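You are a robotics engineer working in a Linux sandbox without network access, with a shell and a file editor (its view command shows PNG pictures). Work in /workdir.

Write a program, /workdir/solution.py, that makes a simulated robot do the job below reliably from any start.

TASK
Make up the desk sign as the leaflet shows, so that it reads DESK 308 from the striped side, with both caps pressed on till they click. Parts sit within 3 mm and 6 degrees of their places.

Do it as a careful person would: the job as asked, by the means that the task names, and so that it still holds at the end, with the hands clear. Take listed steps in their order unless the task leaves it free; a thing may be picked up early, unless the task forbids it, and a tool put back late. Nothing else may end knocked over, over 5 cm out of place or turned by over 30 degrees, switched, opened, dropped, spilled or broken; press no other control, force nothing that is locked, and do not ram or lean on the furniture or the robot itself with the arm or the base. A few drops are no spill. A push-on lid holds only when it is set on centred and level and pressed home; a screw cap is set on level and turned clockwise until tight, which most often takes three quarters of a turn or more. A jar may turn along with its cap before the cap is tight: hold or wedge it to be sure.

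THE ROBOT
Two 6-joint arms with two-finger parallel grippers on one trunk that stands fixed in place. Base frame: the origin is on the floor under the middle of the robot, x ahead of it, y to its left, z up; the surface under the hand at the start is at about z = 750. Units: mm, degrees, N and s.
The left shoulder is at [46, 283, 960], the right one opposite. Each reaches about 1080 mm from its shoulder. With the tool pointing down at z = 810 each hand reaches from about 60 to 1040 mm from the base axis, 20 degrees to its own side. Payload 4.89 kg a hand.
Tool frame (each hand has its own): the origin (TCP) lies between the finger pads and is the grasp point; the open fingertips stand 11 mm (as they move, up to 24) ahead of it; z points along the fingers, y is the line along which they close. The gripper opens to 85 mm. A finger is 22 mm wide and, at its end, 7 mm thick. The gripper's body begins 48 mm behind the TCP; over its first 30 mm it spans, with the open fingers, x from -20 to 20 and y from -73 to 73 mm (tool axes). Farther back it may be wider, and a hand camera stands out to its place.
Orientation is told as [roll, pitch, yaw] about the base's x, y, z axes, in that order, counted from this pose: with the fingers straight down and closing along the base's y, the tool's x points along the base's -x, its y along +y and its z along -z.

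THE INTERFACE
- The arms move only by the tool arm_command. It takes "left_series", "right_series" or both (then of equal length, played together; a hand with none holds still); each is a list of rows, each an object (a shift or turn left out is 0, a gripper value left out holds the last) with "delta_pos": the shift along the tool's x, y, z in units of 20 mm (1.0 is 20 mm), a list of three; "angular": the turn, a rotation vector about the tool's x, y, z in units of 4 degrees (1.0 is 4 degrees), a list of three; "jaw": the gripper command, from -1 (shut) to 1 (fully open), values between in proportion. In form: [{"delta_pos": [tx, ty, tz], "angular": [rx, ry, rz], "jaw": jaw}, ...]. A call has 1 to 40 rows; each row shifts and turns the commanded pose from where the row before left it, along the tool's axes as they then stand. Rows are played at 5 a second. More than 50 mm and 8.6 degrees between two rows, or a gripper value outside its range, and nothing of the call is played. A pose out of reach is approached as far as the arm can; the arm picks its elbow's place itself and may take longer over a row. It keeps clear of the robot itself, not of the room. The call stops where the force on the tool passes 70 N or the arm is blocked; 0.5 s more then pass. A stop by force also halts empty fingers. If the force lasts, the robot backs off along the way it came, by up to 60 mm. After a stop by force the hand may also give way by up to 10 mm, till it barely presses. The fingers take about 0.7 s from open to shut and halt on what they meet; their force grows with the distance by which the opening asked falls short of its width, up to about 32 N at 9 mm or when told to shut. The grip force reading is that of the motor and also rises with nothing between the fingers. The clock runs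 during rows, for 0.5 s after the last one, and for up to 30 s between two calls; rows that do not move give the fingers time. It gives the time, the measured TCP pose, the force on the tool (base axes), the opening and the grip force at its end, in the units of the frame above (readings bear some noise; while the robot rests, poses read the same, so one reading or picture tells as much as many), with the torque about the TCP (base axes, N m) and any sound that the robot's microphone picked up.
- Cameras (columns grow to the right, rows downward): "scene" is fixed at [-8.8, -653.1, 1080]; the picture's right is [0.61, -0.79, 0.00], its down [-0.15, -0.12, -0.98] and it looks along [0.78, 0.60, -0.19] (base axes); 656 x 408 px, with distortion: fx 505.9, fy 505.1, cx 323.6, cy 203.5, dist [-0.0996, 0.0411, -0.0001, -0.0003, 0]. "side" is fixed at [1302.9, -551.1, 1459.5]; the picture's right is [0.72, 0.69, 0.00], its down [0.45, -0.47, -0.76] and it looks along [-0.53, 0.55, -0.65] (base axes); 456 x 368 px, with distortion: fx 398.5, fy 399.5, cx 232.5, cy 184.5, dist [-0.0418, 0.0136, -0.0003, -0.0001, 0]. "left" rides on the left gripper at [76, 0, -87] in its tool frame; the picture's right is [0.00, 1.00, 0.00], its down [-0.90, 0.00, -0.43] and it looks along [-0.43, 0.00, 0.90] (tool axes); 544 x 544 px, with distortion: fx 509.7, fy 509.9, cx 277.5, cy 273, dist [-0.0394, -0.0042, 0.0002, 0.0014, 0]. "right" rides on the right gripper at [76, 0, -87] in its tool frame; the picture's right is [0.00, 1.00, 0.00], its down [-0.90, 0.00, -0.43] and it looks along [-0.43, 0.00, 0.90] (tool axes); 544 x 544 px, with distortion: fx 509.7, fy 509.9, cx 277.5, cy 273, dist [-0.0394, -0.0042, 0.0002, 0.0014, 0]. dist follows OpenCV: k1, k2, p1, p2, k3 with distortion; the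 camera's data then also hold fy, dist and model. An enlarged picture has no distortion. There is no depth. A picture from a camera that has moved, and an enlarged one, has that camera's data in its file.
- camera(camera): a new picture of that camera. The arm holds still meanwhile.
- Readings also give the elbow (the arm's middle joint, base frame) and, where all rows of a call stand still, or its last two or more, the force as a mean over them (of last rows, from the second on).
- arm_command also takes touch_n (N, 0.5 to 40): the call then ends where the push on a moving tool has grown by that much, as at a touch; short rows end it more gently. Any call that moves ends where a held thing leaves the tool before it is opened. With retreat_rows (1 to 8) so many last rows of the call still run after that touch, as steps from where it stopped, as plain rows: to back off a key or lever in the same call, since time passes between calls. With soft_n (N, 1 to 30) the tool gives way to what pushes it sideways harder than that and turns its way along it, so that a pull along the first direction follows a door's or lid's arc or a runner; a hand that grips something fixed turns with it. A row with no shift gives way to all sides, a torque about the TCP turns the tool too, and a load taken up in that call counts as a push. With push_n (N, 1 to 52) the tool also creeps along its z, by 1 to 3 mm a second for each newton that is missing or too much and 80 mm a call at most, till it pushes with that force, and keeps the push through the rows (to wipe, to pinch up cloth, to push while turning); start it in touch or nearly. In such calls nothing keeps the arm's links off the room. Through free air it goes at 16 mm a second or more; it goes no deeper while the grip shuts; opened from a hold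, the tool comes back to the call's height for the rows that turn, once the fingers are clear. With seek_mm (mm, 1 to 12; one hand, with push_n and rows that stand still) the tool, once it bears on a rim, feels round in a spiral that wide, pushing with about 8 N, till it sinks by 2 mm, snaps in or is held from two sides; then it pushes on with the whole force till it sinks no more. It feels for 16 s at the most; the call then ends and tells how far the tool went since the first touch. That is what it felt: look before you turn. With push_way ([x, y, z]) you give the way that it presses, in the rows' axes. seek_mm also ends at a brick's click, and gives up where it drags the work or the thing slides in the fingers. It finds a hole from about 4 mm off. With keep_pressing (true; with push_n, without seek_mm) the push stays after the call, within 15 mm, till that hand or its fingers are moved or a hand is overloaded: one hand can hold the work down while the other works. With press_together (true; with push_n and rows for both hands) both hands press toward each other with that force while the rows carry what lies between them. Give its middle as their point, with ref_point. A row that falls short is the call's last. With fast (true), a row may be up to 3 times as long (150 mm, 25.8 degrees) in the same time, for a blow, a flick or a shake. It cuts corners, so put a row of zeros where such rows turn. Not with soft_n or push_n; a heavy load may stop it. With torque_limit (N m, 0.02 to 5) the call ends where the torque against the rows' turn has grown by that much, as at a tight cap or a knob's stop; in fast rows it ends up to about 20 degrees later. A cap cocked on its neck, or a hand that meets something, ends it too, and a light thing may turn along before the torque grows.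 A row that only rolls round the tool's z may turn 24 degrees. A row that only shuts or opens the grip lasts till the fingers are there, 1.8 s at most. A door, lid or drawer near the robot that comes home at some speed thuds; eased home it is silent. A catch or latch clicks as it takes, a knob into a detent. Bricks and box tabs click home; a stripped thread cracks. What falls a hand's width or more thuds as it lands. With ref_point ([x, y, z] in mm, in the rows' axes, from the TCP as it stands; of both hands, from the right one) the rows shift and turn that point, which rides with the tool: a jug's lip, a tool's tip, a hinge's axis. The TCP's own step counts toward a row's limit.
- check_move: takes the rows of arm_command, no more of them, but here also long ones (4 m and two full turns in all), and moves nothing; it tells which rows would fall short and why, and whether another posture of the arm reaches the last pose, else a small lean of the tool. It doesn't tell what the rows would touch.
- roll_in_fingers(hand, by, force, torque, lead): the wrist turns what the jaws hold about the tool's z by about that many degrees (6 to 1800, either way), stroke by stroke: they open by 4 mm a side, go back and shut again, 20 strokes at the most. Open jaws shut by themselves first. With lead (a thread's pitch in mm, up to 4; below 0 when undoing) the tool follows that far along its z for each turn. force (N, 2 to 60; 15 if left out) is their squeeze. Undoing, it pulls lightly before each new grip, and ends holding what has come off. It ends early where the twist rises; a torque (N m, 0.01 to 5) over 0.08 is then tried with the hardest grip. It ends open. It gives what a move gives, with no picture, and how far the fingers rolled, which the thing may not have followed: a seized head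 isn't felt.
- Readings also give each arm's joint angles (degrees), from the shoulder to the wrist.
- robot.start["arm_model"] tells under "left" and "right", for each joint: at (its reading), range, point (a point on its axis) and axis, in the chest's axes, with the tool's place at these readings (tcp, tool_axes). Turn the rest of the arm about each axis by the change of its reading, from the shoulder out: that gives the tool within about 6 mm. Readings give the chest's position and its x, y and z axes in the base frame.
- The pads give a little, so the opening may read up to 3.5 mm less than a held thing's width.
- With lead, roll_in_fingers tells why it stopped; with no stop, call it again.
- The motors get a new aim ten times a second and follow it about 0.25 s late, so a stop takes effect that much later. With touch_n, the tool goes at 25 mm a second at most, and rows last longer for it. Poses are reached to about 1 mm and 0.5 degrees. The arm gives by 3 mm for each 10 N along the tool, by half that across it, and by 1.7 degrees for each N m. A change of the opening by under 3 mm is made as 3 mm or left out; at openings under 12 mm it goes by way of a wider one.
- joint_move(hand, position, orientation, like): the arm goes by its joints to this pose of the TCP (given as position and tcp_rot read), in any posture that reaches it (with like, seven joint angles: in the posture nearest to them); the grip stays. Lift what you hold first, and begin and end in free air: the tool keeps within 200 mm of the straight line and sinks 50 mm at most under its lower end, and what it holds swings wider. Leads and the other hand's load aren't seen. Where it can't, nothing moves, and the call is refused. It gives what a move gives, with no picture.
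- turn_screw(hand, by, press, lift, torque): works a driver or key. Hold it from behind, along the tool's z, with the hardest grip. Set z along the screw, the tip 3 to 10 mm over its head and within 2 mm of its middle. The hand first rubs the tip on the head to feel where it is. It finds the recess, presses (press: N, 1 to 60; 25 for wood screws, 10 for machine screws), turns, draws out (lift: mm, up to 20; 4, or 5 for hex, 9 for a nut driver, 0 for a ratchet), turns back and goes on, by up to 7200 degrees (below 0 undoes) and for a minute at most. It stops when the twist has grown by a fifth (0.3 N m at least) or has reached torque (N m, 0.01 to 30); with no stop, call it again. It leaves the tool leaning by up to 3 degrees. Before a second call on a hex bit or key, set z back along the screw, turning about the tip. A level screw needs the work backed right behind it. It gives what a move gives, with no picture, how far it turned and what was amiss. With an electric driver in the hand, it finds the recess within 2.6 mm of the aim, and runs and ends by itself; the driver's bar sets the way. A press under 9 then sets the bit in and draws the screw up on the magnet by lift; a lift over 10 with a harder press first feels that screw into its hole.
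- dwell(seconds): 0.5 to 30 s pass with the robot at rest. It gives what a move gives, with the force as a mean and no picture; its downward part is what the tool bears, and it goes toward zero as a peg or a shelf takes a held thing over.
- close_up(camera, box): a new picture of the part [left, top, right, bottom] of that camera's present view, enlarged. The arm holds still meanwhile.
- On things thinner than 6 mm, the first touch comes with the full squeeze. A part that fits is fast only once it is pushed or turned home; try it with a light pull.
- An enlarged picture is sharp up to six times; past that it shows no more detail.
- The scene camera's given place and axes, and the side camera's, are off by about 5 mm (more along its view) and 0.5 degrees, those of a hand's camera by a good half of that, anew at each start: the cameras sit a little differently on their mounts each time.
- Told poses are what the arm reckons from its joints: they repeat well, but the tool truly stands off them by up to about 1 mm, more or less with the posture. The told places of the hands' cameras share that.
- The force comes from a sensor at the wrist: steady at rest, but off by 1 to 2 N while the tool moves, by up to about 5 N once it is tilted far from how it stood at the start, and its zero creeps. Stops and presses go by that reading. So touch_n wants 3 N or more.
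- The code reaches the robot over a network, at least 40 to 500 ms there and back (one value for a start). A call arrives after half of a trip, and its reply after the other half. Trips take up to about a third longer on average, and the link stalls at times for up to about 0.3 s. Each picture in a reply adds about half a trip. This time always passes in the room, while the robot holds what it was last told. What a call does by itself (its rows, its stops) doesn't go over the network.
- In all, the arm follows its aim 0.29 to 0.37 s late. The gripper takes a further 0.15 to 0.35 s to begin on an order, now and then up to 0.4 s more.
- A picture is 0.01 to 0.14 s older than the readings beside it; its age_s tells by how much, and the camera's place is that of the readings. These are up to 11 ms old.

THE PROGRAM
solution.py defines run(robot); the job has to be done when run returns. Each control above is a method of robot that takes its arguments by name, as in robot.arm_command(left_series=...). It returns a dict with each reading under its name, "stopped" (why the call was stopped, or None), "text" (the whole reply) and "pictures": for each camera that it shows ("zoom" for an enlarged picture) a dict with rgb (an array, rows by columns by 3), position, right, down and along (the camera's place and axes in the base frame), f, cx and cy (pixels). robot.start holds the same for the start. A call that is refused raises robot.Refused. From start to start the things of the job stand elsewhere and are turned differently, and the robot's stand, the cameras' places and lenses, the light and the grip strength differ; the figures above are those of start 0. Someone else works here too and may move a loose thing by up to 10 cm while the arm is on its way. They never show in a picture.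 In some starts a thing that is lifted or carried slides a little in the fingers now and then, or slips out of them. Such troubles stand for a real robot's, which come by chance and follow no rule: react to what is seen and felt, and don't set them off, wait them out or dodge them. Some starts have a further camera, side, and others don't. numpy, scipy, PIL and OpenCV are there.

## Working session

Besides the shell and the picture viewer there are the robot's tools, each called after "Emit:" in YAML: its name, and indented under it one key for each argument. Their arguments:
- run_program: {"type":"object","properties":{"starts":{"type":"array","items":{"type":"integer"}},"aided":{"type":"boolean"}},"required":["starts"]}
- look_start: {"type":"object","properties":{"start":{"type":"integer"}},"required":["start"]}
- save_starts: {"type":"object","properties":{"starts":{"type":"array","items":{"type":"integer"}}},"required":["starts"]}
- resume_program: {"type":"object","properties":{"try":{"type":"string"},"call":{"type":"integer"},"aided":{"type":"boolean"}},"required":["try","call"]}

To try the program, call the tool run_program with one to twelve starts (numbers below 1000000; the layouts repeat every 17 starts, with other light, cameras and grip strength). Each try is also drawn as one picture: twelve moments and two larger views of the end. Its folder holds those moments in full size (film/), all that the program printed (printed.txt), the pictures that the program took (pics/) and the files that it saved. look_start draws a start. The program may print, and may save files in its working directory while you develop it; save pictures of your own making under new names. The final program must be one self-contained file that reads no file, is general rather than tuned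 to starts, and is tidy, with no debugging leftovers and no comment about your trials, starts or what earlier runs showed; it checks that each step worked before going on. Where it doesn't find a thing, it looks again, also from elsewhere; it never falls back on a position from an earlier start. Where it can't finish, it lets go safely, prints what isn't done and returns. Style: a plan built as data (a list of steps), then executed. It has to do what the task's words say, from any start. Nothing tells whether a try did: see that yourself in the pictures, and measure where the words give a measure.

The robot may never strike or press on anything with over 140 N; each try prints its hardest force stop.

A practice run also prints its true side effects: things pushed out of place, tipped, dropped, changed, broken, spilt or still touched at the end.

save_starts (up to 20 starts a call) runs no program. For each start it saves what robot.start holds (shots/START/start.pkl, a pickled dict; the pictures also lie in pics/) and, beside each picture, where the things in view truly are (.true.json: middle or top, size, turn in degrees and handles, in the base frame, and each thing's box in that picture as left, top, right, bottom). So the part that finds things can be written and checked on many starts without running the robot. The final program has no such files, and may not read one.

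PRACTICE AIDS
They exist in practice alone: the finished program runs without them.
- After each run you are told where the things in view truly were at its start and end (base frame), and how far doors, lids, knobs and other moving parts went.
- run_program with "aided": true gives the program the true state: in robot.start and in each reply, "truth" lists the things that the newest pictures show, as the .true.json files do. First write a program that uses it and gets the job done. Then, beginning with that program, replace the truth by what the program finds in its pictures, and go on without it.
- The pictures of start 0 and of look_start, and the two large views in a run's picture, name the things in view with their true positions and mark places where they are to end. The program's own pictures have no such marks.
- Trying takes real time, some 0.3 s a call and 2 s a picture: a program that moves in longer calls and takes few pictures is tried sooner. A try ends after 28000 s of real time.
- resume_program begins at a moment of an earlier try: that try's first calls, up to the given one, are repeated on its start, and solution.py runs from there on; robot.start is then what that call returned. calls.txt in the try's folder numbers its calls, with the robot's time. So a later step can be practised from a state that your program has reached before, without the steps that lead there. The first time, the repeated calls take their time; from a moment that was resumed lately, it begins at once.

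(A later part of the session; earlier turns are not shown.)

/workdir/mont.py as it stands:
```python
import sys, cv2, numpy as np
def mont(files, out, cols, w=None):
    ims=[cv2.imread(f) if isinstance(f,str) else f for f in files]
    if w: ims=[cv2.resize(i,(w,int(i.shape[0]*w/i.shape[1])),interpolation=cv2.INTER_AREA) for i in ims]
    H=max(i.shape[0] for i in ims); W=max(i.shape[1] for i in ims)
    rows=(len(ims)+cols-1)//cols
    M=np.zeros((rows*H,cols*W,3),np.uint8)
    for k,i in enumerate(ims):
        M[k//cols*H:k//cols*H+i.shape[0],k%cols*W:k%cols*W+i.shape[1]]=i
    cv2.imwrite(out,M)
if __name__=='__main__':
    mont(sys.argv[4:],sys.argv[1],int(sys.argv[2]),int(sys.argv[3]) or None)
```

View /workdir/pics/m1.png

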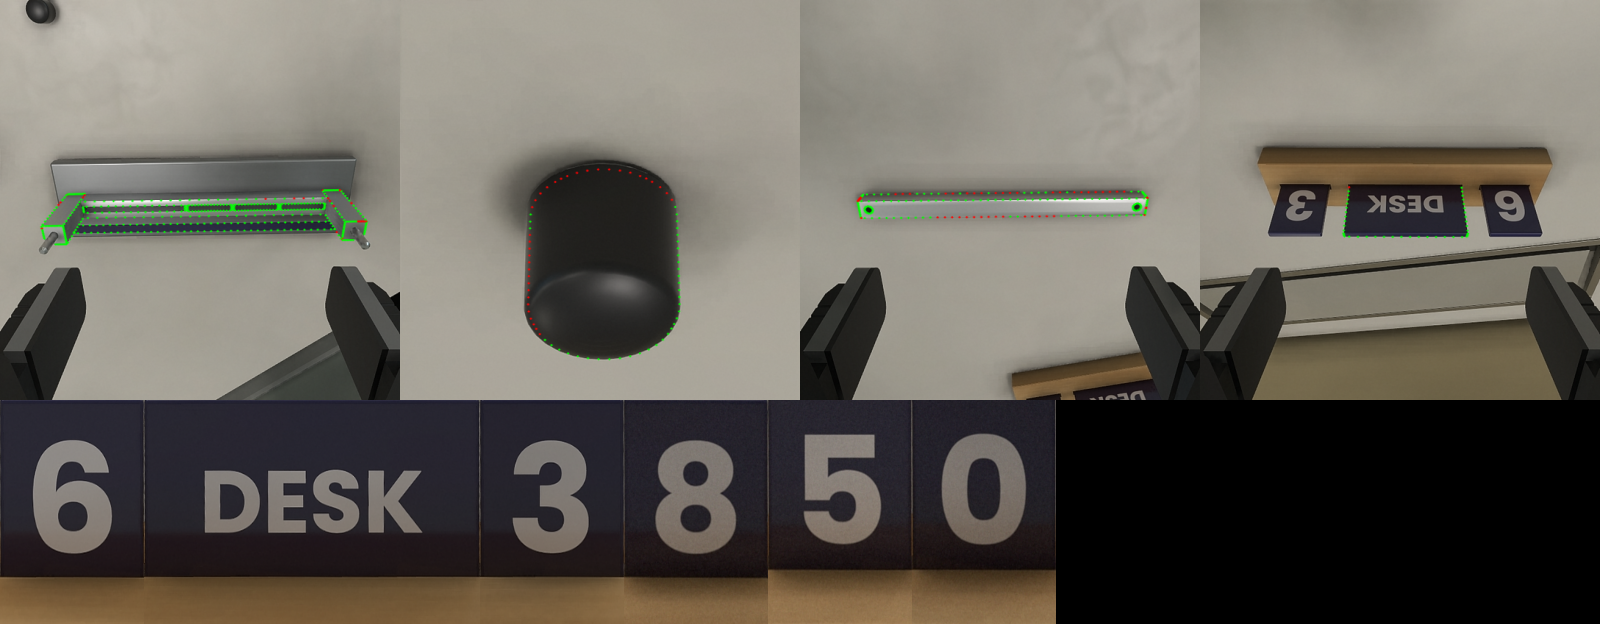

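```bash
cd /workdir && ls -la . src dev runs shots | head -120 && cat src/1_geometry.py
```

```text
.:
total 48
drwxr-xr-x  8 agent agent 4096 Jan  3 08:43 .
drwxr-xr-x 22 root  root  4096 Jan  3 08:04 ..
drwxr-xr-x  2 agent agent 4096 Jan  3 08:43 dev
-rw-r--r--  1 agent agent  674 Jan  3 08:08 lay.py
-rw-r--r--  1 agent agent  609 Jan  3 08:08 mont.py
drwxr-xr-x  2 agent agent 4096 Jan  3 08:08 pics
drwxr-xr-x 14 agent agent 4096 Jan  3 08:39 runs
drwxr-xr-x 19 agent agent 4096 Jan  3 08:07 shots
-rw-r--r--  1 agent agent 3140 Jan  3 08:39 solution.py
drwxr-xr-x  2 agent agent 4096 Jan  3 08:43 src
drwxr-xr-x  3 agent agent 4096 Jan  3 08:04 start0

dev:
total 2820
drwxr-xr-x 2 agent agent    4096 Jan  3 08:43 .
drwxr-xr-x 8 agent agent    4096 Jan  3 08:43 ..
-rw-r--r-- 1 agent agent    2298 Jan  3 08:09 base0.py
-rw-r--r-- 1 agent agent 2838954 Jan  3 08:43 glyphs.pkl
-rw-r--r-- 1 agent agent    1052 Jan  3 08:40 handshape.py
-rw-r--r-- 1 agent agent     827 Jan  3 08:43 lib.py
-rw-r--r-- 1 agent agent    1252 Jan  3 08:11 m2.py
-rw-r--r-- 1 agent agent    1952 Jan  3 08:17 m3.py
-rw-r--r-- 1 agent agent    5478 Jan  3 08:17 meas.py
-rw-r--r-- 1 agent agent     864 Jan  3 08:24 ortho.py
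-rw-r--r-- 1 agent agent    2320 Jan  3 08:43 t1.py

runs:
total 56
drwxr-xr-x 14 agent agent 4096 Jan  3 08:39 .
drwxr-xr-x  8 agent agent 4096 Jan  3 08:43 ..
drwxr-xr-x  4 agent agent 4096 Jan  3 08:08 002_start0
drwxr-xr-x  4 agent agent 4096 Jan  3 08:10 003_start0
drwxr-xr-x  4 agent agent 4096 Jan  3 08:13 004_start0
drwxr-xr-x  4 agent agent 4096 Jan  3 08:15 005_start0
drwxr-xr-x  4 agent agent 4096 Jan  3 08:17 006_start0
drwxr-xr-x  4 agent agent 4096 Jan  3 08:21 007_start0
drwxr-xr-x  4 agent agent 4096 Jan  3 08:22 008_start0
drwxr-xr-x  4 agent agent 4096 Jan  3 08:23 009_start0
drwxr-xr-x  3 agent agent 4096 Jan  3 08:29 010_start0
drwxr-xr-x  3 agent agent 4096 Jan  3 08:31 011_start0
drwxr-xr-x  4 agent agent 4096 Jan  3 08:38 012_start17
drwxr-xr-x  4 agent agent 4096 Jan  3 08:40 013_start0

shots:
total 76
drwxr-xr-x 19 agent agent 4096 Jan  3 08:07 .
drwxr-xr-x  8 agent agent 4096 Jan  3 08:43 ..
drwxr-xr-x  3 agent agent 4096 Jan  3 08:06 0
drwxr-xr-x  3 agent agent 4096 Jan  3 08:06 1
drwxr-xr-x  3 agent agent 4096 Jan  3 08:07 10
drwxr-xr-x  3 agent agent 4096 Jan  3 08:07 11
drwxr-xr-x  3 agent agent 4096 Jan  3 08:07 12
drwxr-xr-x  3 agent agent 4096 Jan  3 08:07 13
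drwxr-xr-x  3 agent agent 4096 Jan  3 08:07 14
drwxr-xr-x  3 agent agent 4096 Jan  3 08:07 15
drwxr-xr-x  3 agent agent 4096 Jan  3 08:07 16
drwxr-xr-x  3 agent agent 4096 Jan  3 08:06 2
drwxr-xr-x  3 agent agent 4096 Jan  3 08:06 3
drwxr-xr-x  3 agent agent 4096 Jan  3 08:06 4
drwxr-xr-x  3 agent agent 4096 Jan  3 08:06 5
drwxr-xr-x  3 agent agent 4096 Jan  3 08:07 6
drwxr-xr-x  3 agent agent 4096 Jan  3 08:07 7
drwxr-xr-x  3 agent agent 4096 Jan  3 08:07 8
drwxr-xr-x  3 agent agent 4096 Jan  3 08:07 9

src:
total 44
drwxr-xr-x 2 agent agent  4096 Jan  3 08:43 .
drwxr-xr-x 8 agent agent  4096 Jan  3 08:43 ..
-rw-r--r-- 1 agent agent  9814 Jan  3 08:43 1_geometry.py
-rw-r--r-- 1 agent agent  8862 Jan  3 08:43 2_vision.py
-rw-r--r-- 1 agent agent 11806 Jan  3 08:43 4_motion.py
"""Makes up the desk sign: DESK 3 0 8 into the stand, the top rail over the pins, both caps pressed home.

Everything is found with the hand cameras, by fitting the parts' edges to the pictures. Lengths are
in mm, angles in degrees and forces in N; a pose is a 4 x 4 matrix. In a part's own axes x runs along
the text, z is up, and the printed or striped side faces -y.
"""
import functools
import itertools
from collections import namedtuple
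from dataclasses import dataclass

import cv2
import numpy as np
from scipy import ndimage
from scipy.optimize import least_squares
from scipy.spatial.transform import Rotation

# ---------------------------------------------------------------------------------------------------
# The plan
# ---------------------------------------------------------------------------------------------------

# seat: the part's middle in the stand's axes; depth: how far it goes into its slot or onto its pin.
Step = namedtuple('Step', 'name part seat depth clicks')

PLAN = [
    Step('the DESK tile in its slot', 'DESK', (-58.2, 0, 44), 11, False),
    Step('the 3 tile in its slot', '3', (4.6, 0, 44), 11, False),
    Step('the 0 tile in its slot', '0', (43.4, 0, 44), 11, False),
    Step('the 8 tile in its slot', '8', (82.2, 0, 44), 11, False),
    Step('the top rail on the posts', 'rail', (0, 0, 75), 22, False),
    Step('the left cap pressed on', 'cap', (-110, 0, 89.75), 8, True),
    Step('the right cap pressed on', 'cap', (110, 0, 89.75), 8, True),
]

DESK = 750.0


class Trouble(Exception):
    """Something did not go as expected; the desk has to be looked over again."""


# ---------------------------------------------------------------------------------------------------
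# Geometry
# ---------------------------------------------------------------------------------------------------

X, Y, Z = np.eye(3)


def norm(vectors):
    return np.linalg.norm(vectors, axis=-1)


def unit(vectors):
    return vectors / np.maximum(norm(vectors), 1e-9)[..., None]


def frame(position=(0, 0, 0), turn=(0, 0, 0)):
    """A pose from a position and either a rotation vector or a rotation matrix."""
    pose = np.eye(4)
    pose[:3, :3] = turn if np.ndim(turn) == 2 else cv2.Rodrigues(np.radians(turn))[0]
    pose[:3, 3] = position
    return pose


def inverse(pose):
    return frame(-pose[:3, 3] @ pose[:3, :3], pose[:3, :3].T)


def apply(pose, points):
    return np.asarray(points) @ pose[:3, :3].T + pose[:3, 3]


def shifted(pose, shift):
    return frame(pose[:3, 3] + shift, pose[:3, :3])


def turned(pose, turn, about):
    return frame(about, turn) @ shifted(pose, -np.asarray(about))


def turn_of(pose):
    return Rotation.from_matrix(pose[:3, :3]).as_rotvec(degrees=True)


def bearing(vector):
    return np.degrees(np.arctan2(vector[1], vector[0]))


Box = namedtuple('Box', 'pose half')


def box(corner, opposite):
    return Box(frame(np.add(corner, opposite) / 2), np.abs(np.subtract(opposite, corner)) / 2)


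def placed(boxes, pose):
    return [Box(pose @ each.pose, each.half) for each in boxes]


def surface(solid, spacing):
    """A grid of points over the faces of a box, its corners included."""
    grid = np.array(list(itertools.product(
        *(np.linspace(-half, half, 2 + int(2 * half / spacing)) for half in solid.half))))
    return apply(solid.pose, grid[(np.abs(grid) >= solid.half - 1e-6).any(axis=1)])


def distances(points, boxes):
    """For each point, the distance to the nearest box (0 inside one)."""
    nearest = np.full(len(points), np.inf)
    for pose, half in boxes:
        outside = np.abs((points - pose[:3, 3]) @ pose[:3, :3]) - half
        nearest = np.minimum(nearest, norm(np.maximum(outside, 0)))
    return nearest


def hidden(points, eye, boxes, inset=0.0):
    """For each point, whether a box lies between it and the eye."""
    covered = np.zeros(len(points), bool)
    for pose, half in boxes:
        start = (points - pose[:3, 3]) @ pose[:3, :3]
        way = (eye - points) @ pose[:3, :3] + 1e-9
        near, far = (inset - half - start) / way, (half - inset - start) / way
        enter, leave = np.minimum(near, far).max(axis=1), np.maximum(near, far).min(axis=1)
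        covered |= (enter < leave) & (leave > 0) & (enter < 1)
    return covered


# ---------------------------------------------------------------------------------------------------
# The shapes of the things
# ---------------------------------------------------------------------------------------------------

def line(start, end, spacing, dark=None):
    """Samples of an edge, as rows of: point, direction, way to its dark side (zero if not known)."""
    start, end = np.array(start, float), np.array(end, float)
    count = max(1, round(norm(end - start) / spacing))
    points = start + (np.arange(count)[:, None] + 0.5) / count * (end - start)
    inward = 0 * points if dark is None else unit(dark - points)
    return np.hstack([points, np.tile(unit(end - start), (count, 1)), inward])


def loop(corners, dark=False):
    """Samples round a closed outline; short sides are sampled more densely than long ones."""
    corners = np.array(corners, float)
    return np.vstack([line(a, b, np.clip(norm(b - a) / 14, 0.9, 6), corners.mean(axis=0) if dark else None)
                      for a, b in zip(corners, np.roll(corners, 1, axis=0))])


def rectangle(x0, x1, y0, y1, z, dark=False):
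    return loop([(x0, y0, z), (x1, y0, z), (x1, y1, z), (x0, y1, z)], dark)


def ring(middle, radius, count):
    angles = np.arange(count) * 2 * np.pi / count
    return middle + radius * np.stack([np.cos(angles), np.sin(angles), 0 * angles], axis=1)


def creases(solid, inset):
    """Samples of the twelve edges of a box."""
    x, y, z = solid.half - inset
    rows = [rectangle(-x, x, -y, y, level) for level in (-z, z)]
    rows += [line((a, b, -z), (a, b, z), z / 6) for a in (-x, x) for b in (-y, y)]
    return np.vstack(rows) + np.r_[solid.pose[:3, 3], np.zeros(6)]


@dataclass(eq=False)
class Shape:
    """A dark convex thing is known by the outline of its hull, any other by its marked edges."""
    boxes: list
    edges: np.ndarray = None
    hull: np.ndarray = None

    @property
    def half(self):
        return self.boxes[0].half

    def outline(self, camera):
        """Edge samples as seen by a camera whose pose is given in the shape's axes."""
        if self.hull is None:
            return self.edges
        seen = apply(inverse(camera), self.hull)
        flat = 1000 * seen[:, :2] / np.maximum(seen[:, 2:], 1)
        return loop(self.hull[cv2.convexHull(flat.astype(np.float32), returnPoints=False)[:, 0]], dark=True)


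def stand_shape():
    posts = [box((side * 102, -8, 12), (side * 118, 8, 68)) for side in (-1, 1)]
    pins = [box((side * 107, -3, 68), (side * 113, 3, 90)) for side in (-1, 1)]
    edges = [rectangle(-118, 118, -31, -23, 12.2, dark=True)] + [creases(post, 0.15) for post in posts]
    edges += [line((-102, y, 27), (102, y, 27), 8) for y in (-7.65, 7.65)]
    edges += [rectangle(a, b, -2.8, 2.8, 27) for a, b in ((-100.6, -15.8), (-13.8, 23), (25, 61.8), (63.8, 100.6))]
    return Shape([box((-128, -36, 0), (128, 36, 12)), box((-103, -8, 10), (103, 8, 27))] + posts + pins,
                 edges=np.vstack(edges))


def tile_shape(width):
    half = np.array([width / 2, 2.5, 28])
    corners = np.array(list(itertools.product((-1, 1), repeat=3)))
    return Shape([box(-half, half)], hull=np.vstack([corners * (half - 0.55 * (1 - axis)) for axis in (X, Y, Z)]))


def rail_shape():
    bar = box((-118, -8, -7), (118, 8, 7))
    holes = [loop(ring((x, 0, z), 3.35, 20), dark=True) for x in (-110, 110) for z in (-7, 7)]
    return Shape([bar], edges=np.vstack([creases(bar, 0.25)] + holes))


def cap_shape():
    profile = ((7.3, -7.75), (7.8, -7.2), (7.8, 4.8), (7.2, 6.1), (4.5, 7.2), (1, 7.75))
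    return Shape([box((-7.8, -7.8, -7.75), (7.8, 7.8, 7.75))],
                 hull=np.vstack([ring(z * Z, radius, 40) for radius, z in profile]))


def block_shape(length):
    wood = box((-length / 2, -24, 0), (length / 2, 24, 18))
    return Shape([wood], edges=creases(wood, 0.3))


STAND, RAIL, CAP = stand_shape(), rail_shape(), cap_shape()
WORD_TILE, DIGIT_TILE = tile_shape(84), tile_shape(36)
TILES = (WORD_TILE, DIGIT_TILE)
BLOCK_SLOTS = {
    block_shape(210): ((-75, DIGIT_TILE), (0, WORD_TILE), (75, DIGIT_TILE)),
    block_shape(170): ((-55, DIGIT_TILE), (0, DIGIT_TILE), (55, DIGIT_TILE)),
}


def shape_of(part):
    return {'DESK': WORD_TILE, 'rail': RAIL, 'cap': CAP}.get(part, DIGIT_TILE)


@dataclass(eq=False)
class Thing:
    shape: Shape
    pose: np.ndarray
    label: str = ''

    @property
    def position(self):
        return self.pose[:3, 3]


def solids(things):
    return [solid for thing in things for solid in placed(thing.shape.boxes, thing.pose)]


def fingertip(opening):
    """How far the fingertips stand ahead of the TCP."""
    return np.sqrt(57 ** 2 - (opening / 2 - 6) ** 2) - 33


def gripper_boxes(opening):
    """The gripper in its tool's axes, the two pads first."""
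    gap, tip = opening / 2, fingertip(opening)
    finger = [(11, gap, gap + 7, tip - 37.5, tip), (8, gap + 7, gap + 13, tip - 40, tip - 6),
              (14, gap + 0.5, gap + 29, tip - 56, tip - 37), (19.5, min(gap + 1, 7), max(gap + 14, 20), -84, tip - 56),
              (6, 20, max(63, gap + 32), -94, tip - 50)]
    return ([box((-x, side * y0, z0), (x, side * y1, z1)) for x, y0, y1, z0, z1 in finger for side in (-1, 1)]
            + [box((-20, -42, -100), (20, 42, -48)), box((-38, -38, -190), (38, 38, -100)),
               box((-55, -17, -122), (-30, 17, -84))])


CAMERA = frame((76, 0, -87), np.array([[0, 1, 0], [-0.9025, 0, -0.4307], [-0.4307, 0, 0.9025]]).T)
CAMERA_BOX = Box(CAMERA @ frame((0, 0, -14)), np.array([15, 14, 14]))
```

```bash
cd /workdir && cat src/2_vision.py
```

```text
# ---------------------------------------------------------------------------------------------------
# Pictures, and fitting shapes to them
# ---------------------------------------------------------------------------------------------------

class View:
    """An undistorted picture. mount, the true camera in the told camera's axes, is shared with the hand."""

    def __init__(self, picture, mount, blockers):
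        axes = np.array([picture['right'], picture['down'], picture['along']]).T
        self.told = frame(picture['position'], Rotation.from_matrix(axes).as_matrix())
        self.mount, self.blockers = mount, blockers
        self.focal = picture['f']
        self.centre = np.array([picture['cx'], picture['cy']]) - 0.5
        self.rgb = np.asarray(picture['rgb'], np.float32)

    @property
    def camera(self):
        return self.told @ self.mount

    @property
    def eye(self):
        return self.camera[:3, 3]

    def scale(self, point):
        """Pixels to the mm at a point."""
        return self.focal / max((point - self.eye) @ self.camera[:3, 2], 30)

    def project(self, points, camera=None):
        seen = apply(inverse(self.camera if camera is None else camera), points)
        return seen[..., :2] / np.maximum(seen[..., 2:], 1) * self.focal + self.centre

    def ray(self, pixels):
        flat = (np.asarray(pixels) - self.centre) / self.focal
        return unit(flat @ self.camera[:3, :2].T + self.camera[:3, 2])

    def ground(self, pixels, height):
        """Where the pixels' rays meet the level plane so far above the desk."""
        way = self.ray(pixels)
        return self.eye + way * (DESK + height - self.eye[2]) / np.minimum(way[..., 2:], -0.05)

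    def sees(self, points, boxes=()):
        pixels = self.project(points)
        inside = ((pixels > 3) & (pixels < np.array(self.rgb.shape[1::-1]) - 4)).all(axis=1)
        return inside & ~hidden(points, self.eye, self.blockers, -0.8) & ~hidden(points, self.eye, boxes, 0.45)

    def sample(self, pixels, image=None):
        """The picture's values (or another image's) at a two-dimensional array of pixels."""
        return cv2.remap(self.rgb if image is None else image, pixels.astype(np.float32), None,
                         cv2.INTER_LINEAR, borderMode=cv2.BORDER_REPLICATE)


def nudged(pose, change):
    """The pose after a small shift and turn in its own axes."""
    return pose @ frame(change[:3], change[3:])


class Trace:
    """How strong an edge the picture has at each distance across a shape's visible edges."""

    STEP = 0.5
    FAINT = 0.018

    def __init__(self, view, shape, pose, reach, boxes):
        rows = shape.outline(inverse(pose) @ view.camera)
        own = placed(shape.boxes, pose) if shape.hull is None else []
        rows = rows[view.sees(apply(pose, rows[:, :3]), list(boxes) + own)]
        self.view, self.points = view, rows[:, :3]
        if not len(rows):
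            return
        self.scale = view.scale(apply(pose, self.points.mean(axis=0)))
        self.pixels = view.project(apply(pose, self.points))
        along = unit(view.project(apply(pose, self.points + 0.1 * rows[:, 3:6])) - self.pixels)
        self.across = along[:, ::-1] * (1, -1)
        darker = np.sign(self.offsets(view.project(apply(pose, self.points + 0.1 * rows[:, 6:]))))
        self.slopes = np.stack([self.offsets(view.project(apply(nudged(pose, change), self.points))) / 0.1
                                for change in 0.1 * np.eye(6)], axis=1)

        self.middle = int((reach * self.scale + 5) / self.STEP)
        steps = np.arange(-self.middle, self.middle + 1) * self.STEP
        lines = self.pixels[:, None] + steps[:, None] * self.across[:, None]
        profile = np.mean([view.sample(lines + side * along[:, None]) for side in (-1.5, -0.5, 0.5, 1.5)], axis=0)
        rise = ndimage.gaussian_filter1d(profile, 1.6, axis=1, order=1) / self.STEP
        rise /= profile.mean(axis=(1, 2), keepdims=True) + 40
        self.strength = np.sqrt((rise ** 2).mean(axis=2)) * (darker[:, None] * rise.sum(axis=2) <= 0)

    def offsets(self, pixels):
        return ((pixels - self.pixels) * self.across).sum(axis=1)

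    def merit(self, changes, slack):
        """For each change of pose, how many samples come within slack (mm) of an edge."""
        clear = self.strength ** 2 / (self.strength ** 2 + (2.5 * self.FAINT) ** 2)
        width = 1 + 2 * int(slack * self.scale / self.STEP)
        clear = ndimage.uniform_filter1d(ndimage.maximum_filter1d(clear, width, axis=1), width, axis=1)
        index = np.rint(changes @ self.slopes.T / self.STEP + self.middle).astype(int)
        return clear[np.arange(len(clear)), np.clip(index, 0, 2 * self.middle)].sum(axis=1)

    def snap(self, slack):
        """Picks the edge that is strong and near for each sample; found is nan where there is none."""
        low, mid, high = self.strength[:, :-2], self.strength[:, 1:-1], self.strength[:, 2:]
        place = np.arange(1 - self.middle, self.middle) + (low - high) / np.minimum(2 * (low - 2 * mid + high), -1e-9)
        away = place * self.STEP / max(slack * self.scale, 1.2)
        peaks = (mid > low) & (mid >= high) & (mid > self.FAINT) & (np.abs(away) < 2)
        best = np.arange(len(mid)), np.where(peaks, mid / (1 + away ** 2), 0).argmax(axis=1)
        self.found = np.where(peaks[best], place[best] * self.STEP, np.nan)
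        return self

    def misses(self, pose, camera=None):
        """Pixels between the shape's edges at this pose and the edges found; nan where there is none."""
        return self.offsets(self.view.project(apply(pose, self.points), camera)) - self.found

    def hits(self, pose):
        return np.abs(self.misses(pose)) < max(0.9, 0.35 * self.scale)


def trace_all(views, shape, pose, reach, boxes):
    traces = [Trace(view, shape, pose, reach, boxes) for view in views]
    return [trace for trace in traces if len(trace.points) >= 8]


def solve(misses, spread):
    """The changes, each about as large as its spread, that bring the misses to zero, outliers aside."""
    spread = np.array(spread, float)
    free = np.eye(len(spread))[spread > 0] * spread

    def residuals(values):
        off = np.nan_to_num(np.concatenate(misses(values @ free))) / 0.5
        return np.r_[np.sign(off) * np.sqrt(np.log1p(off ** 2)), 2 * values]

    def slopes(values):
        here = residuals(values)
        return np.stack([(residuals(values + step) - here) / 1e-4 for step in 1e-4 * np.eye(len(free))], axis=1)

    return least_squares(residuals, np.zeros(len(free)), slopes, max_nfev=30).x @ free


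# support: the share of the visible edges that were found; weakest: the same for the worst-fixed direction.
Fit = namedtuple('Fit', 'pose support weakest traces')


def fit(shape, pose, views, spread, boxes=()):
    """Fits a shape to the views. spread: how far off the pose may be along and about its own axes."""
    spread = np.array(spread, float)
    lever = np.radians([norm(np.delete(shape.half, axis)) for axis in range(3)])
    doubt = max(spread[:3].max(), (spread[3:] * lever).max())
    random = np.random.default_rng(0)
    share = 1.0
    while share * doubt > 0.7:
        traces = trace_all(views, shape, pose, 2 * share * doubt, boxes)
        if not traces:
            return Fit(pose, 0.0, 0.0, [])
        changes = random.uniform(-share, share, (2500, 6)) * spread
        merit = sum(trace.merit(changes, share * doubt / 9) for trace in traces)
        pose = nudged(pose, changes[merit.argmax()])
        share /= 3
    for slack in (0.6, 0.3):
        traces = [trace.snap(slack) for trace in trace_all(views, shape, pose, 2 * slack, boxes)]
        if not traces:
            return Fit(pose, 0.0, 0.0, [])
        pose = nudged(pose, solve(lambda change: [trace.misses(nudged(pose, change)) for trace in traces], spread))
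    hits = np.concatenate([trace.hits(pose) for trace in traces])
    weight = unit(np.vstack([trace.slopes[:, :3] for trace in traces]))[:, spread[:3] >= 1] ** 2
    weakest = (hits @ weight / (weight.sum(axis=0) + 0.5)).min(initial=1.0)
    return Fit(pose, hits.mean(), weakest, traces)


def calibrate(fits, mount):
    """Corrects a camera's mount so that fits of one level thing from several sides agree; gives its pose."""
    traces = [each.traces[0] for each in fits]
    pose = frame(np.r_[fits[0].pose[:2, 3], DESK], bearing(fits[0].pose[:3, 0]) * Z)

    def misses(change):
        return [trace.misses(nudged(pose, change[:6]), trace.view.told @ nudged(mount, change[6:])) for trace in traces]

    spread = np.array([20, 20, 0.3, 0, 0, 5, 4, 4, 6, 0.4, 0.4, 0.4])
    rough = solve(lambda change: [each / 12 for each in misses(change)], spread)
    change = rough + solve(lambda change: misses(rough + change), spread / 4)
    mount[:] = nudged(mount, change[6:])
    return nudged(pose, change[:6])
```

```bash
cd /workdir && cat src/4_motion.py; cat dev/lib.py; cat lay.py
```

```text
# ---------------------------------------------------------------------------------------------------
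# The arms
# ---------------------------------------------------------------------------------------------------

# slack: how much farther the arm could stretch; twist: the last joint; links: points along wrist and forearm.
Posture = namedtuple('Posture', 'slack twist links')


class Arm:
    """The kinematics of one arm, elbow up, from the robot's own model of it."""

    def __init__(self, model, chest):
        points, axes = np.array(model['point']), np.array(model['axis'])
        side = axes[1] * np.sign(axes[1][1])
        flat = points - np.outer(points @ side, side)
        self.base = points[0] + chest
        self.offset = (points[6] - points[0]) @ side
        self.upper, self.fore = norm(flat[3] - flat[1]), norm(flat[4] - flat[3])
        self.knuckle = abs((points[6] - points[4]) @ axes[5])
        self.tool = abs((model['tcp'] - points[5]) @ axes[6])

    def wrist_axes(self, position, pointing):
        """The wrist's middle, the normal of the arm's plane and the direction of the last link but one."""
        wrist = position - self.tool * pointing
        out = (wrist - self.base)[:2]
        heading = np.arctan2(out[1], out[0]) - np.arcsin(np.clip(self.offset / norm(out), -1, 1))
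        side = np.array([-np.sin(heading), np.cos(heading), 0])
        return wrist, side, unit(np.cross(pointing, side))

    def posture(self, pose):
        wrist, side, link = self.wrist_axes(pose[:3, 3], pose[:3, 2])
        bend = wrist - self.knuckle * link
        end = bend - self.offset * side
        span = norm(end - self.base)
        opening = np.arccos(np.clip((self.upper ** 2 + span ** 2 - self.fore ** 2) / (2 * self.upper * span), -1, 1))
        way = (end - self.base) / span
        elbow = self.base + self.upper * (np.cos(opening) * way + np.sin(opening) * np.cross(way, side))
        twist = np.degrees(np.arctan2(link @ pose[:3, 1], -link @ pose[:3, 0]))
        links = np.vstack([np.linspace(wrist, bend, 3), np.linspace(bend, end, 4), np.linspace(end, elbow, 8)])
        return Posture(self.upper + self.fore - span, twist, links)

    def reaches(self, pose, slack=4.0):
        posture = self.posture(pose)
        return posture.slack >= slack and abs(posture.twist) <= 170

    def raised(self, pose, height):
        """The pose lifted to a height, and drawn in toward the shoulder as far as the reach needs."""
        pose = shifted(pose, max(0, height - pose[2, 3]) * Z)
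        inward = unit((self.base - pose[:3, 3]) * (1, 1, 0))
        for _ in range(80):
            if self.posture(pose).slack >= 3:
                break
            pose = shifted(pose, 4 * inward)
        return pose

    def sweep(self, start, end, pace):
        """Poses, one to a row, from start to end, with the last joint kept within its range."""
        twists = self.posture(start).twist, self.posture(end).twist

        def between(share):
            mix = start + share * (end - start)
            pointing = unit(mix[:3, 2])
            link = self.wrist_axes(mix[:3, 3], pointing)[2]
            straight = frame(mix[:3, 3], np.array([-link, np.cross(link, pointing), pointing]).T)
            return straight @ frame(turn=(twists[0] + share * (twists[1] - twists[0])) * Z)

        probes = [between(share) for share in np.linspace(0, 1, 7)]
        turn = 6 * max(norm(turn_of(inverse(a) @ b)) for a, b in zip(probes, probes[1:]))
        count = int(np.ceil(max(norm(end[:3, 3] - start[:3, 3]) / pace, turn / 7.5) - 0.01))
        return [between((row + 1) / count) for row in range(count)]


@functools.lru_cache(maxsize=None)
def hand_points(opening):
    """Points over the hand, and the room that each of them needs."""
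    boxes = gripper_boxes(opening) + [CAMERA_BOX]
    groups = [surface(solid, 5 if index < 2 else 8 if index < 6 else 16) for index, solid in enumerate(boxes)]
    room = [np.full(len(group), 0.8 if index < 2 else 2 if index < 8 else 5) for index, group in enumerate(groups)]
    return np.vstack(groups), np.concatenate(room)


class Hand:
    """One arm with its gripper and camera. load is the thing it holds, with its pose in the tool's axes."""

    LINK_RADIUS = 55

    def __init__(self, robot, side):
        self.robot, self.side = robot, side
        self.arm = Arm(robot.start['arm_model'][side], np.array(robot.start['chest position']))
        self.rest = frame((430, self.arm.base[1], DESK + 350), 180 * Y)
        self.mount = np.eye(4)
        self.calibrated = False
        self.camera_offsets = []
        self.load = None
        self.sounds = ''
        self.read(robot.start)
        self.aim = self.pose

    def read(self, reply):
        turn = Rotation.from_euler('xyz', reply[f'{self.side}_tcp_rot'], degrees=True).as_matrix()
        self.pose = frame(reply[f'{self.side}_position'], turn @ np.diag([-1.0, 1.0, -1.0]))
        self.opening = reply[f'{self.side}_gripper_width']
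        self.sounds += ' ' + str(reply.get('heard') or '')

    def held_pose(self):
        return self.pose @ self.load.pose

    def command(self, rows, **options):
        """Plays rows; tells whether they were stopped."""
        reply = self.robot.arm_command(**{f'{self.side}_series': rows}, **options)
        self.read(reply)
        if reply['stopped']:
            self.aim = self.pose
        if self.load and self.opening < 2:
            label, self.load = self.load.label, None
            raise Trouble(f'the {label} slipped out of the fingers')
        return bool(reply['stopped'])

    def follow(self, path, settle=0, **options):
        """Goes through poses, one to a row; tells whether the hand was stopped on the way."""
        rows = []
        for pose in path:
            step = inverse(self.aim) @ pose
            rows.append({'delta_pos': (step[:3, 3] / 20).tolist(), 'angular': (turn_of(step) / 4).tolist()})
            self.aim = pose
        rows += [{}] * settle
        return any(self.command(rows[first:first + 40], **options) for first in range(0, len(rows), 40))

    def feel(self, goal, force=6, pace=5):
        """Moves in a straight line till it touches something; tells whether it did."""
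        return self.follow(self.arm.sweep(self.aim, goal, pace), touch_n=force)

    def glide(self, path):
        """Follows a path through free air to its end."""
        if not path:
            return
        if self.follow(path, settle=1):
            self.follow([], settle=4)
            raise Trouble(f'the {self.side} arm was stopped on its way')
        if norm(self.pose[:3, 3] - path[-1][:3, 3]) > 2.5:
            self.aim = self.pose
            if norm(self.pose[:3, 3] - path[-1][:3, 3]) > 8:
                raise Trouble(f'the {self.side} arm fell short')
            self.follow(path[-1:], settle=1)

    def move(self, goal, pace=10):
        self.glide(self.arm.sweep(self.aim, goal, pace))

    def clearance(self, pose, opening, boxes, cargo=()):
        """The least room, beyond what is needed, between hand, arm and cargo and the boxes or the desk."""
        points, room = hand_points(round(opening))
        links = self.arm.posture(pose).links
        points = np.vstack([apply(pose, np.vstack([points, *cargo])), links])
        room = np.r_[room, np.zeros(len(points) - len(room) - len(links)), np.full(len(links), self.LINK_RADIUS)]
        return (np.minimum(distances(points, boxes), points[:, 2] - DESK) - room).min()

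    def cargo(self):
        """Points over the load, as it is held and as it would hang after sliding down in the fingers."""
        if not self.load:
            return []
        points = apply(self.load.pose, surface(self.load.shape.boxes[0], 10))
        return [points, points - self.pose[2, :3] * min(35, 2 * self.load.shape.half[2])]

    def travel(self, goal, boxes):
        """Goes to a pose by the lowest way that keeps well clear of the boxes."""
        start, cargo = self.aim, self.cargo()
        ends = [(pose, self.clearance(pose, self.opening, boxes, cargo)) for pose in (start, goal)]
        over = frame((600, self.arm.base[1] / 2, 0), 180 * Y)

        def margin(pose):
            wanted = min(min(room, 20) - 1 + 0.3 * (norm(pose[:2, 3] - end[:2, 3]) + norm(turn_of(inverse(end) @ pose)))
                         for end, room in ends)
            return self.clearance(pose, self.opening, boxes, cargo) - min(wanted, 25)

        ways = []
        for detour, height in itertools.product(([], [over]), (130, 170, 220, 290)):
            knots = [start] + [self.arm.raised(pose, DESK + height) for pose in [start] + detour + [goal]] + [goal]
            path = [pose for a, b in zip(knots, knots[1:]) for pose in self.arm.sweep(a, b, 25 if cargo else 35)]
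            ways.append((min(map(margin, path), default=0), path))
            if ways[-1][0] >= 0:
                break
        least, path = max(ways, key=lambda way: way[0])
        if least < -15:
            raise Trouble(f'the {self.side} arm has no clear way')
        self.glide(path)

    def align(self, goal, points, hop):
        """Brings points of the tool over their places at a goal. Tiny moves are coarse, so it hops there anew."""
        drifts = [np.zeros(6)]
        for attempt in range(10):
            if norm((apply(self.pose, points) - apply(goal, points))[:, :2]).max() < 0.3 + 0.04 * attempt:
                return
            drift = inverse(self.aim) @ self.pose
            drifts.append(np.r_[drift[:3, 3], turn_of(drift)])
            aim = nudged(goal, -np.mean(drifts, axis=0))
            self.follow([shifted(aim, hop), aim], settle=1)

    def open(self, opening):
        if self.load or abs(opening - self.opening) > 3:
            self.load = None
            self.command([{'jaw': opening / 42.5 - 1}])

    def shut(self):
        self.command([{'jaw': -1}])

    def look(self, points=None):
        """Takes a picture: of all that the camera sees, or enlarged round some points."""
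        sample = self.robot.start['pictures'][self.side]
        size = np.array(sample['rgb'].shape[1::-1])
        low, high = 0 * size, size
        if points is not None:
            seen = apply(inverse(self.pose @ CAMERA @ self.mount), points)
            pixels = np.clip(seen[:, :2] / np.maximum(seen[:, 2:], 1) * sample['f'] + (sample['cx'], sample['cy']), 0, size)
            side = np.clip(np.ptp(pixels, axis=0).max() + 60, 130, size.min())
            low = np.clip((pixels.min(axis=0) + pixels.max(axis=0) - side) / 2, 0, size - side)
            high = low + side
        reply = self.robot.close_up(camera=self.side, box=[int(value) for value in (*low, *high)])
        view = View(reply['pictures']['zoom'], self.mount, placed(gripper_boxes(self.opening), self.pose))
        self.camera_offsets.append(inverse(view.told) @ self.pose)
        self.pose = view.told @ np.mean(self.camera_offsets, axis=0)
        return view

    def viewpoint(self, target, heading, tilt, distance, boxes):
        """(How far off, the tool's pose) for the nearest thing to a look along heading, tilt from plumb."""
        camera = frame(target, heading * Z) @ frame(turn=(180 - tilt) * Y) @ frame(turn=90 * Z) @ frame(-distance * Z)
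        ideal = camera @ inverse(CAMERA)
        hinge = unit(np.cross(Z, self.arm.base - target))
        options = itertools.product(range(0, 90, 6), (0, 15, -15, 30, -30, 60, -60, 90, -90))
        for lean, swing in sorted(options, key=lambda option: option[0] + 0.6 * abs(option[1])):
            pose = turned(turned(ideal, swing * Z, target), lean * hinge, target)
            if pose[2, 2] < -0.55 and self.arm.reaches(pose, 12) and self.clearance(pose, 85, boxes, self.cargo()) > 25:
                return lean + 0.6 * abs(swing), pose
        return np.inf, None
import glob,json,pickle,sys,os
sys.path.insert(0,'/workdir')
from mont import mont
for f in sorted(glob.glob('/workdir/src/[0-9]*.py')): exec(compile(open(f).read(),f,'exec'),globals())
np.set_printoptions(suppress=True,precision=2,linewidth=200)
def loadpic(path):
    j=json.load(open(path[:-4]+'.json')); j['rgb']=cv2.imread(path)[...,::-1]; return j
def draw(view,fits):
    im=np.ascontiguousarray(view.rgb[...,::-1]).astype(np.uint8)
    for f in fits:
        for t in f.traces:
            if t.view is view:
                for a,h in zip(view.project(apply(f.pose,t.points)),t.hits(f.pose)): cv2.circle(im,tuple(int(round(c*16)) for c in a),14,(0,255,0) if h else (0,0,255),-1,cv2.LINE_AA,4)
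    return im
def ps(p): return f"{p[:3,3].round(2)} {Rotation.from_matrix(p[:3,:3]).as_euler('ZYX',degrees=True).round(2)}"
import json,glob,pickle
for s in range(17):
    T={}
    for f in glob.glob(f'shots/{s}/pics/*.true.json'):
        for t in json.load(open(f))['things']:
            T[(t['name'],tuple(t['centre']))]=t
    st=pickle.load(open(f'shots/{s}/start.pkl','rb'))
    print(s, st['left_position'], st['right_position'], st['chest position'], {k:(v['position'].tolist(), v['rgb'].shape[:2], v['f']) for k,v in st['pictures'].items() if k!='right'})
    print('   ','; '.join(f"{k[0].replace('number ','').replace(' tile','')} {[int(c) for c in t['centre']]} {int(t['yaw'])}" + (f" {t['size']}" if k[0] in('sign stand','word tile','top rail') else '') for k,t in sorted(T.items())))
```

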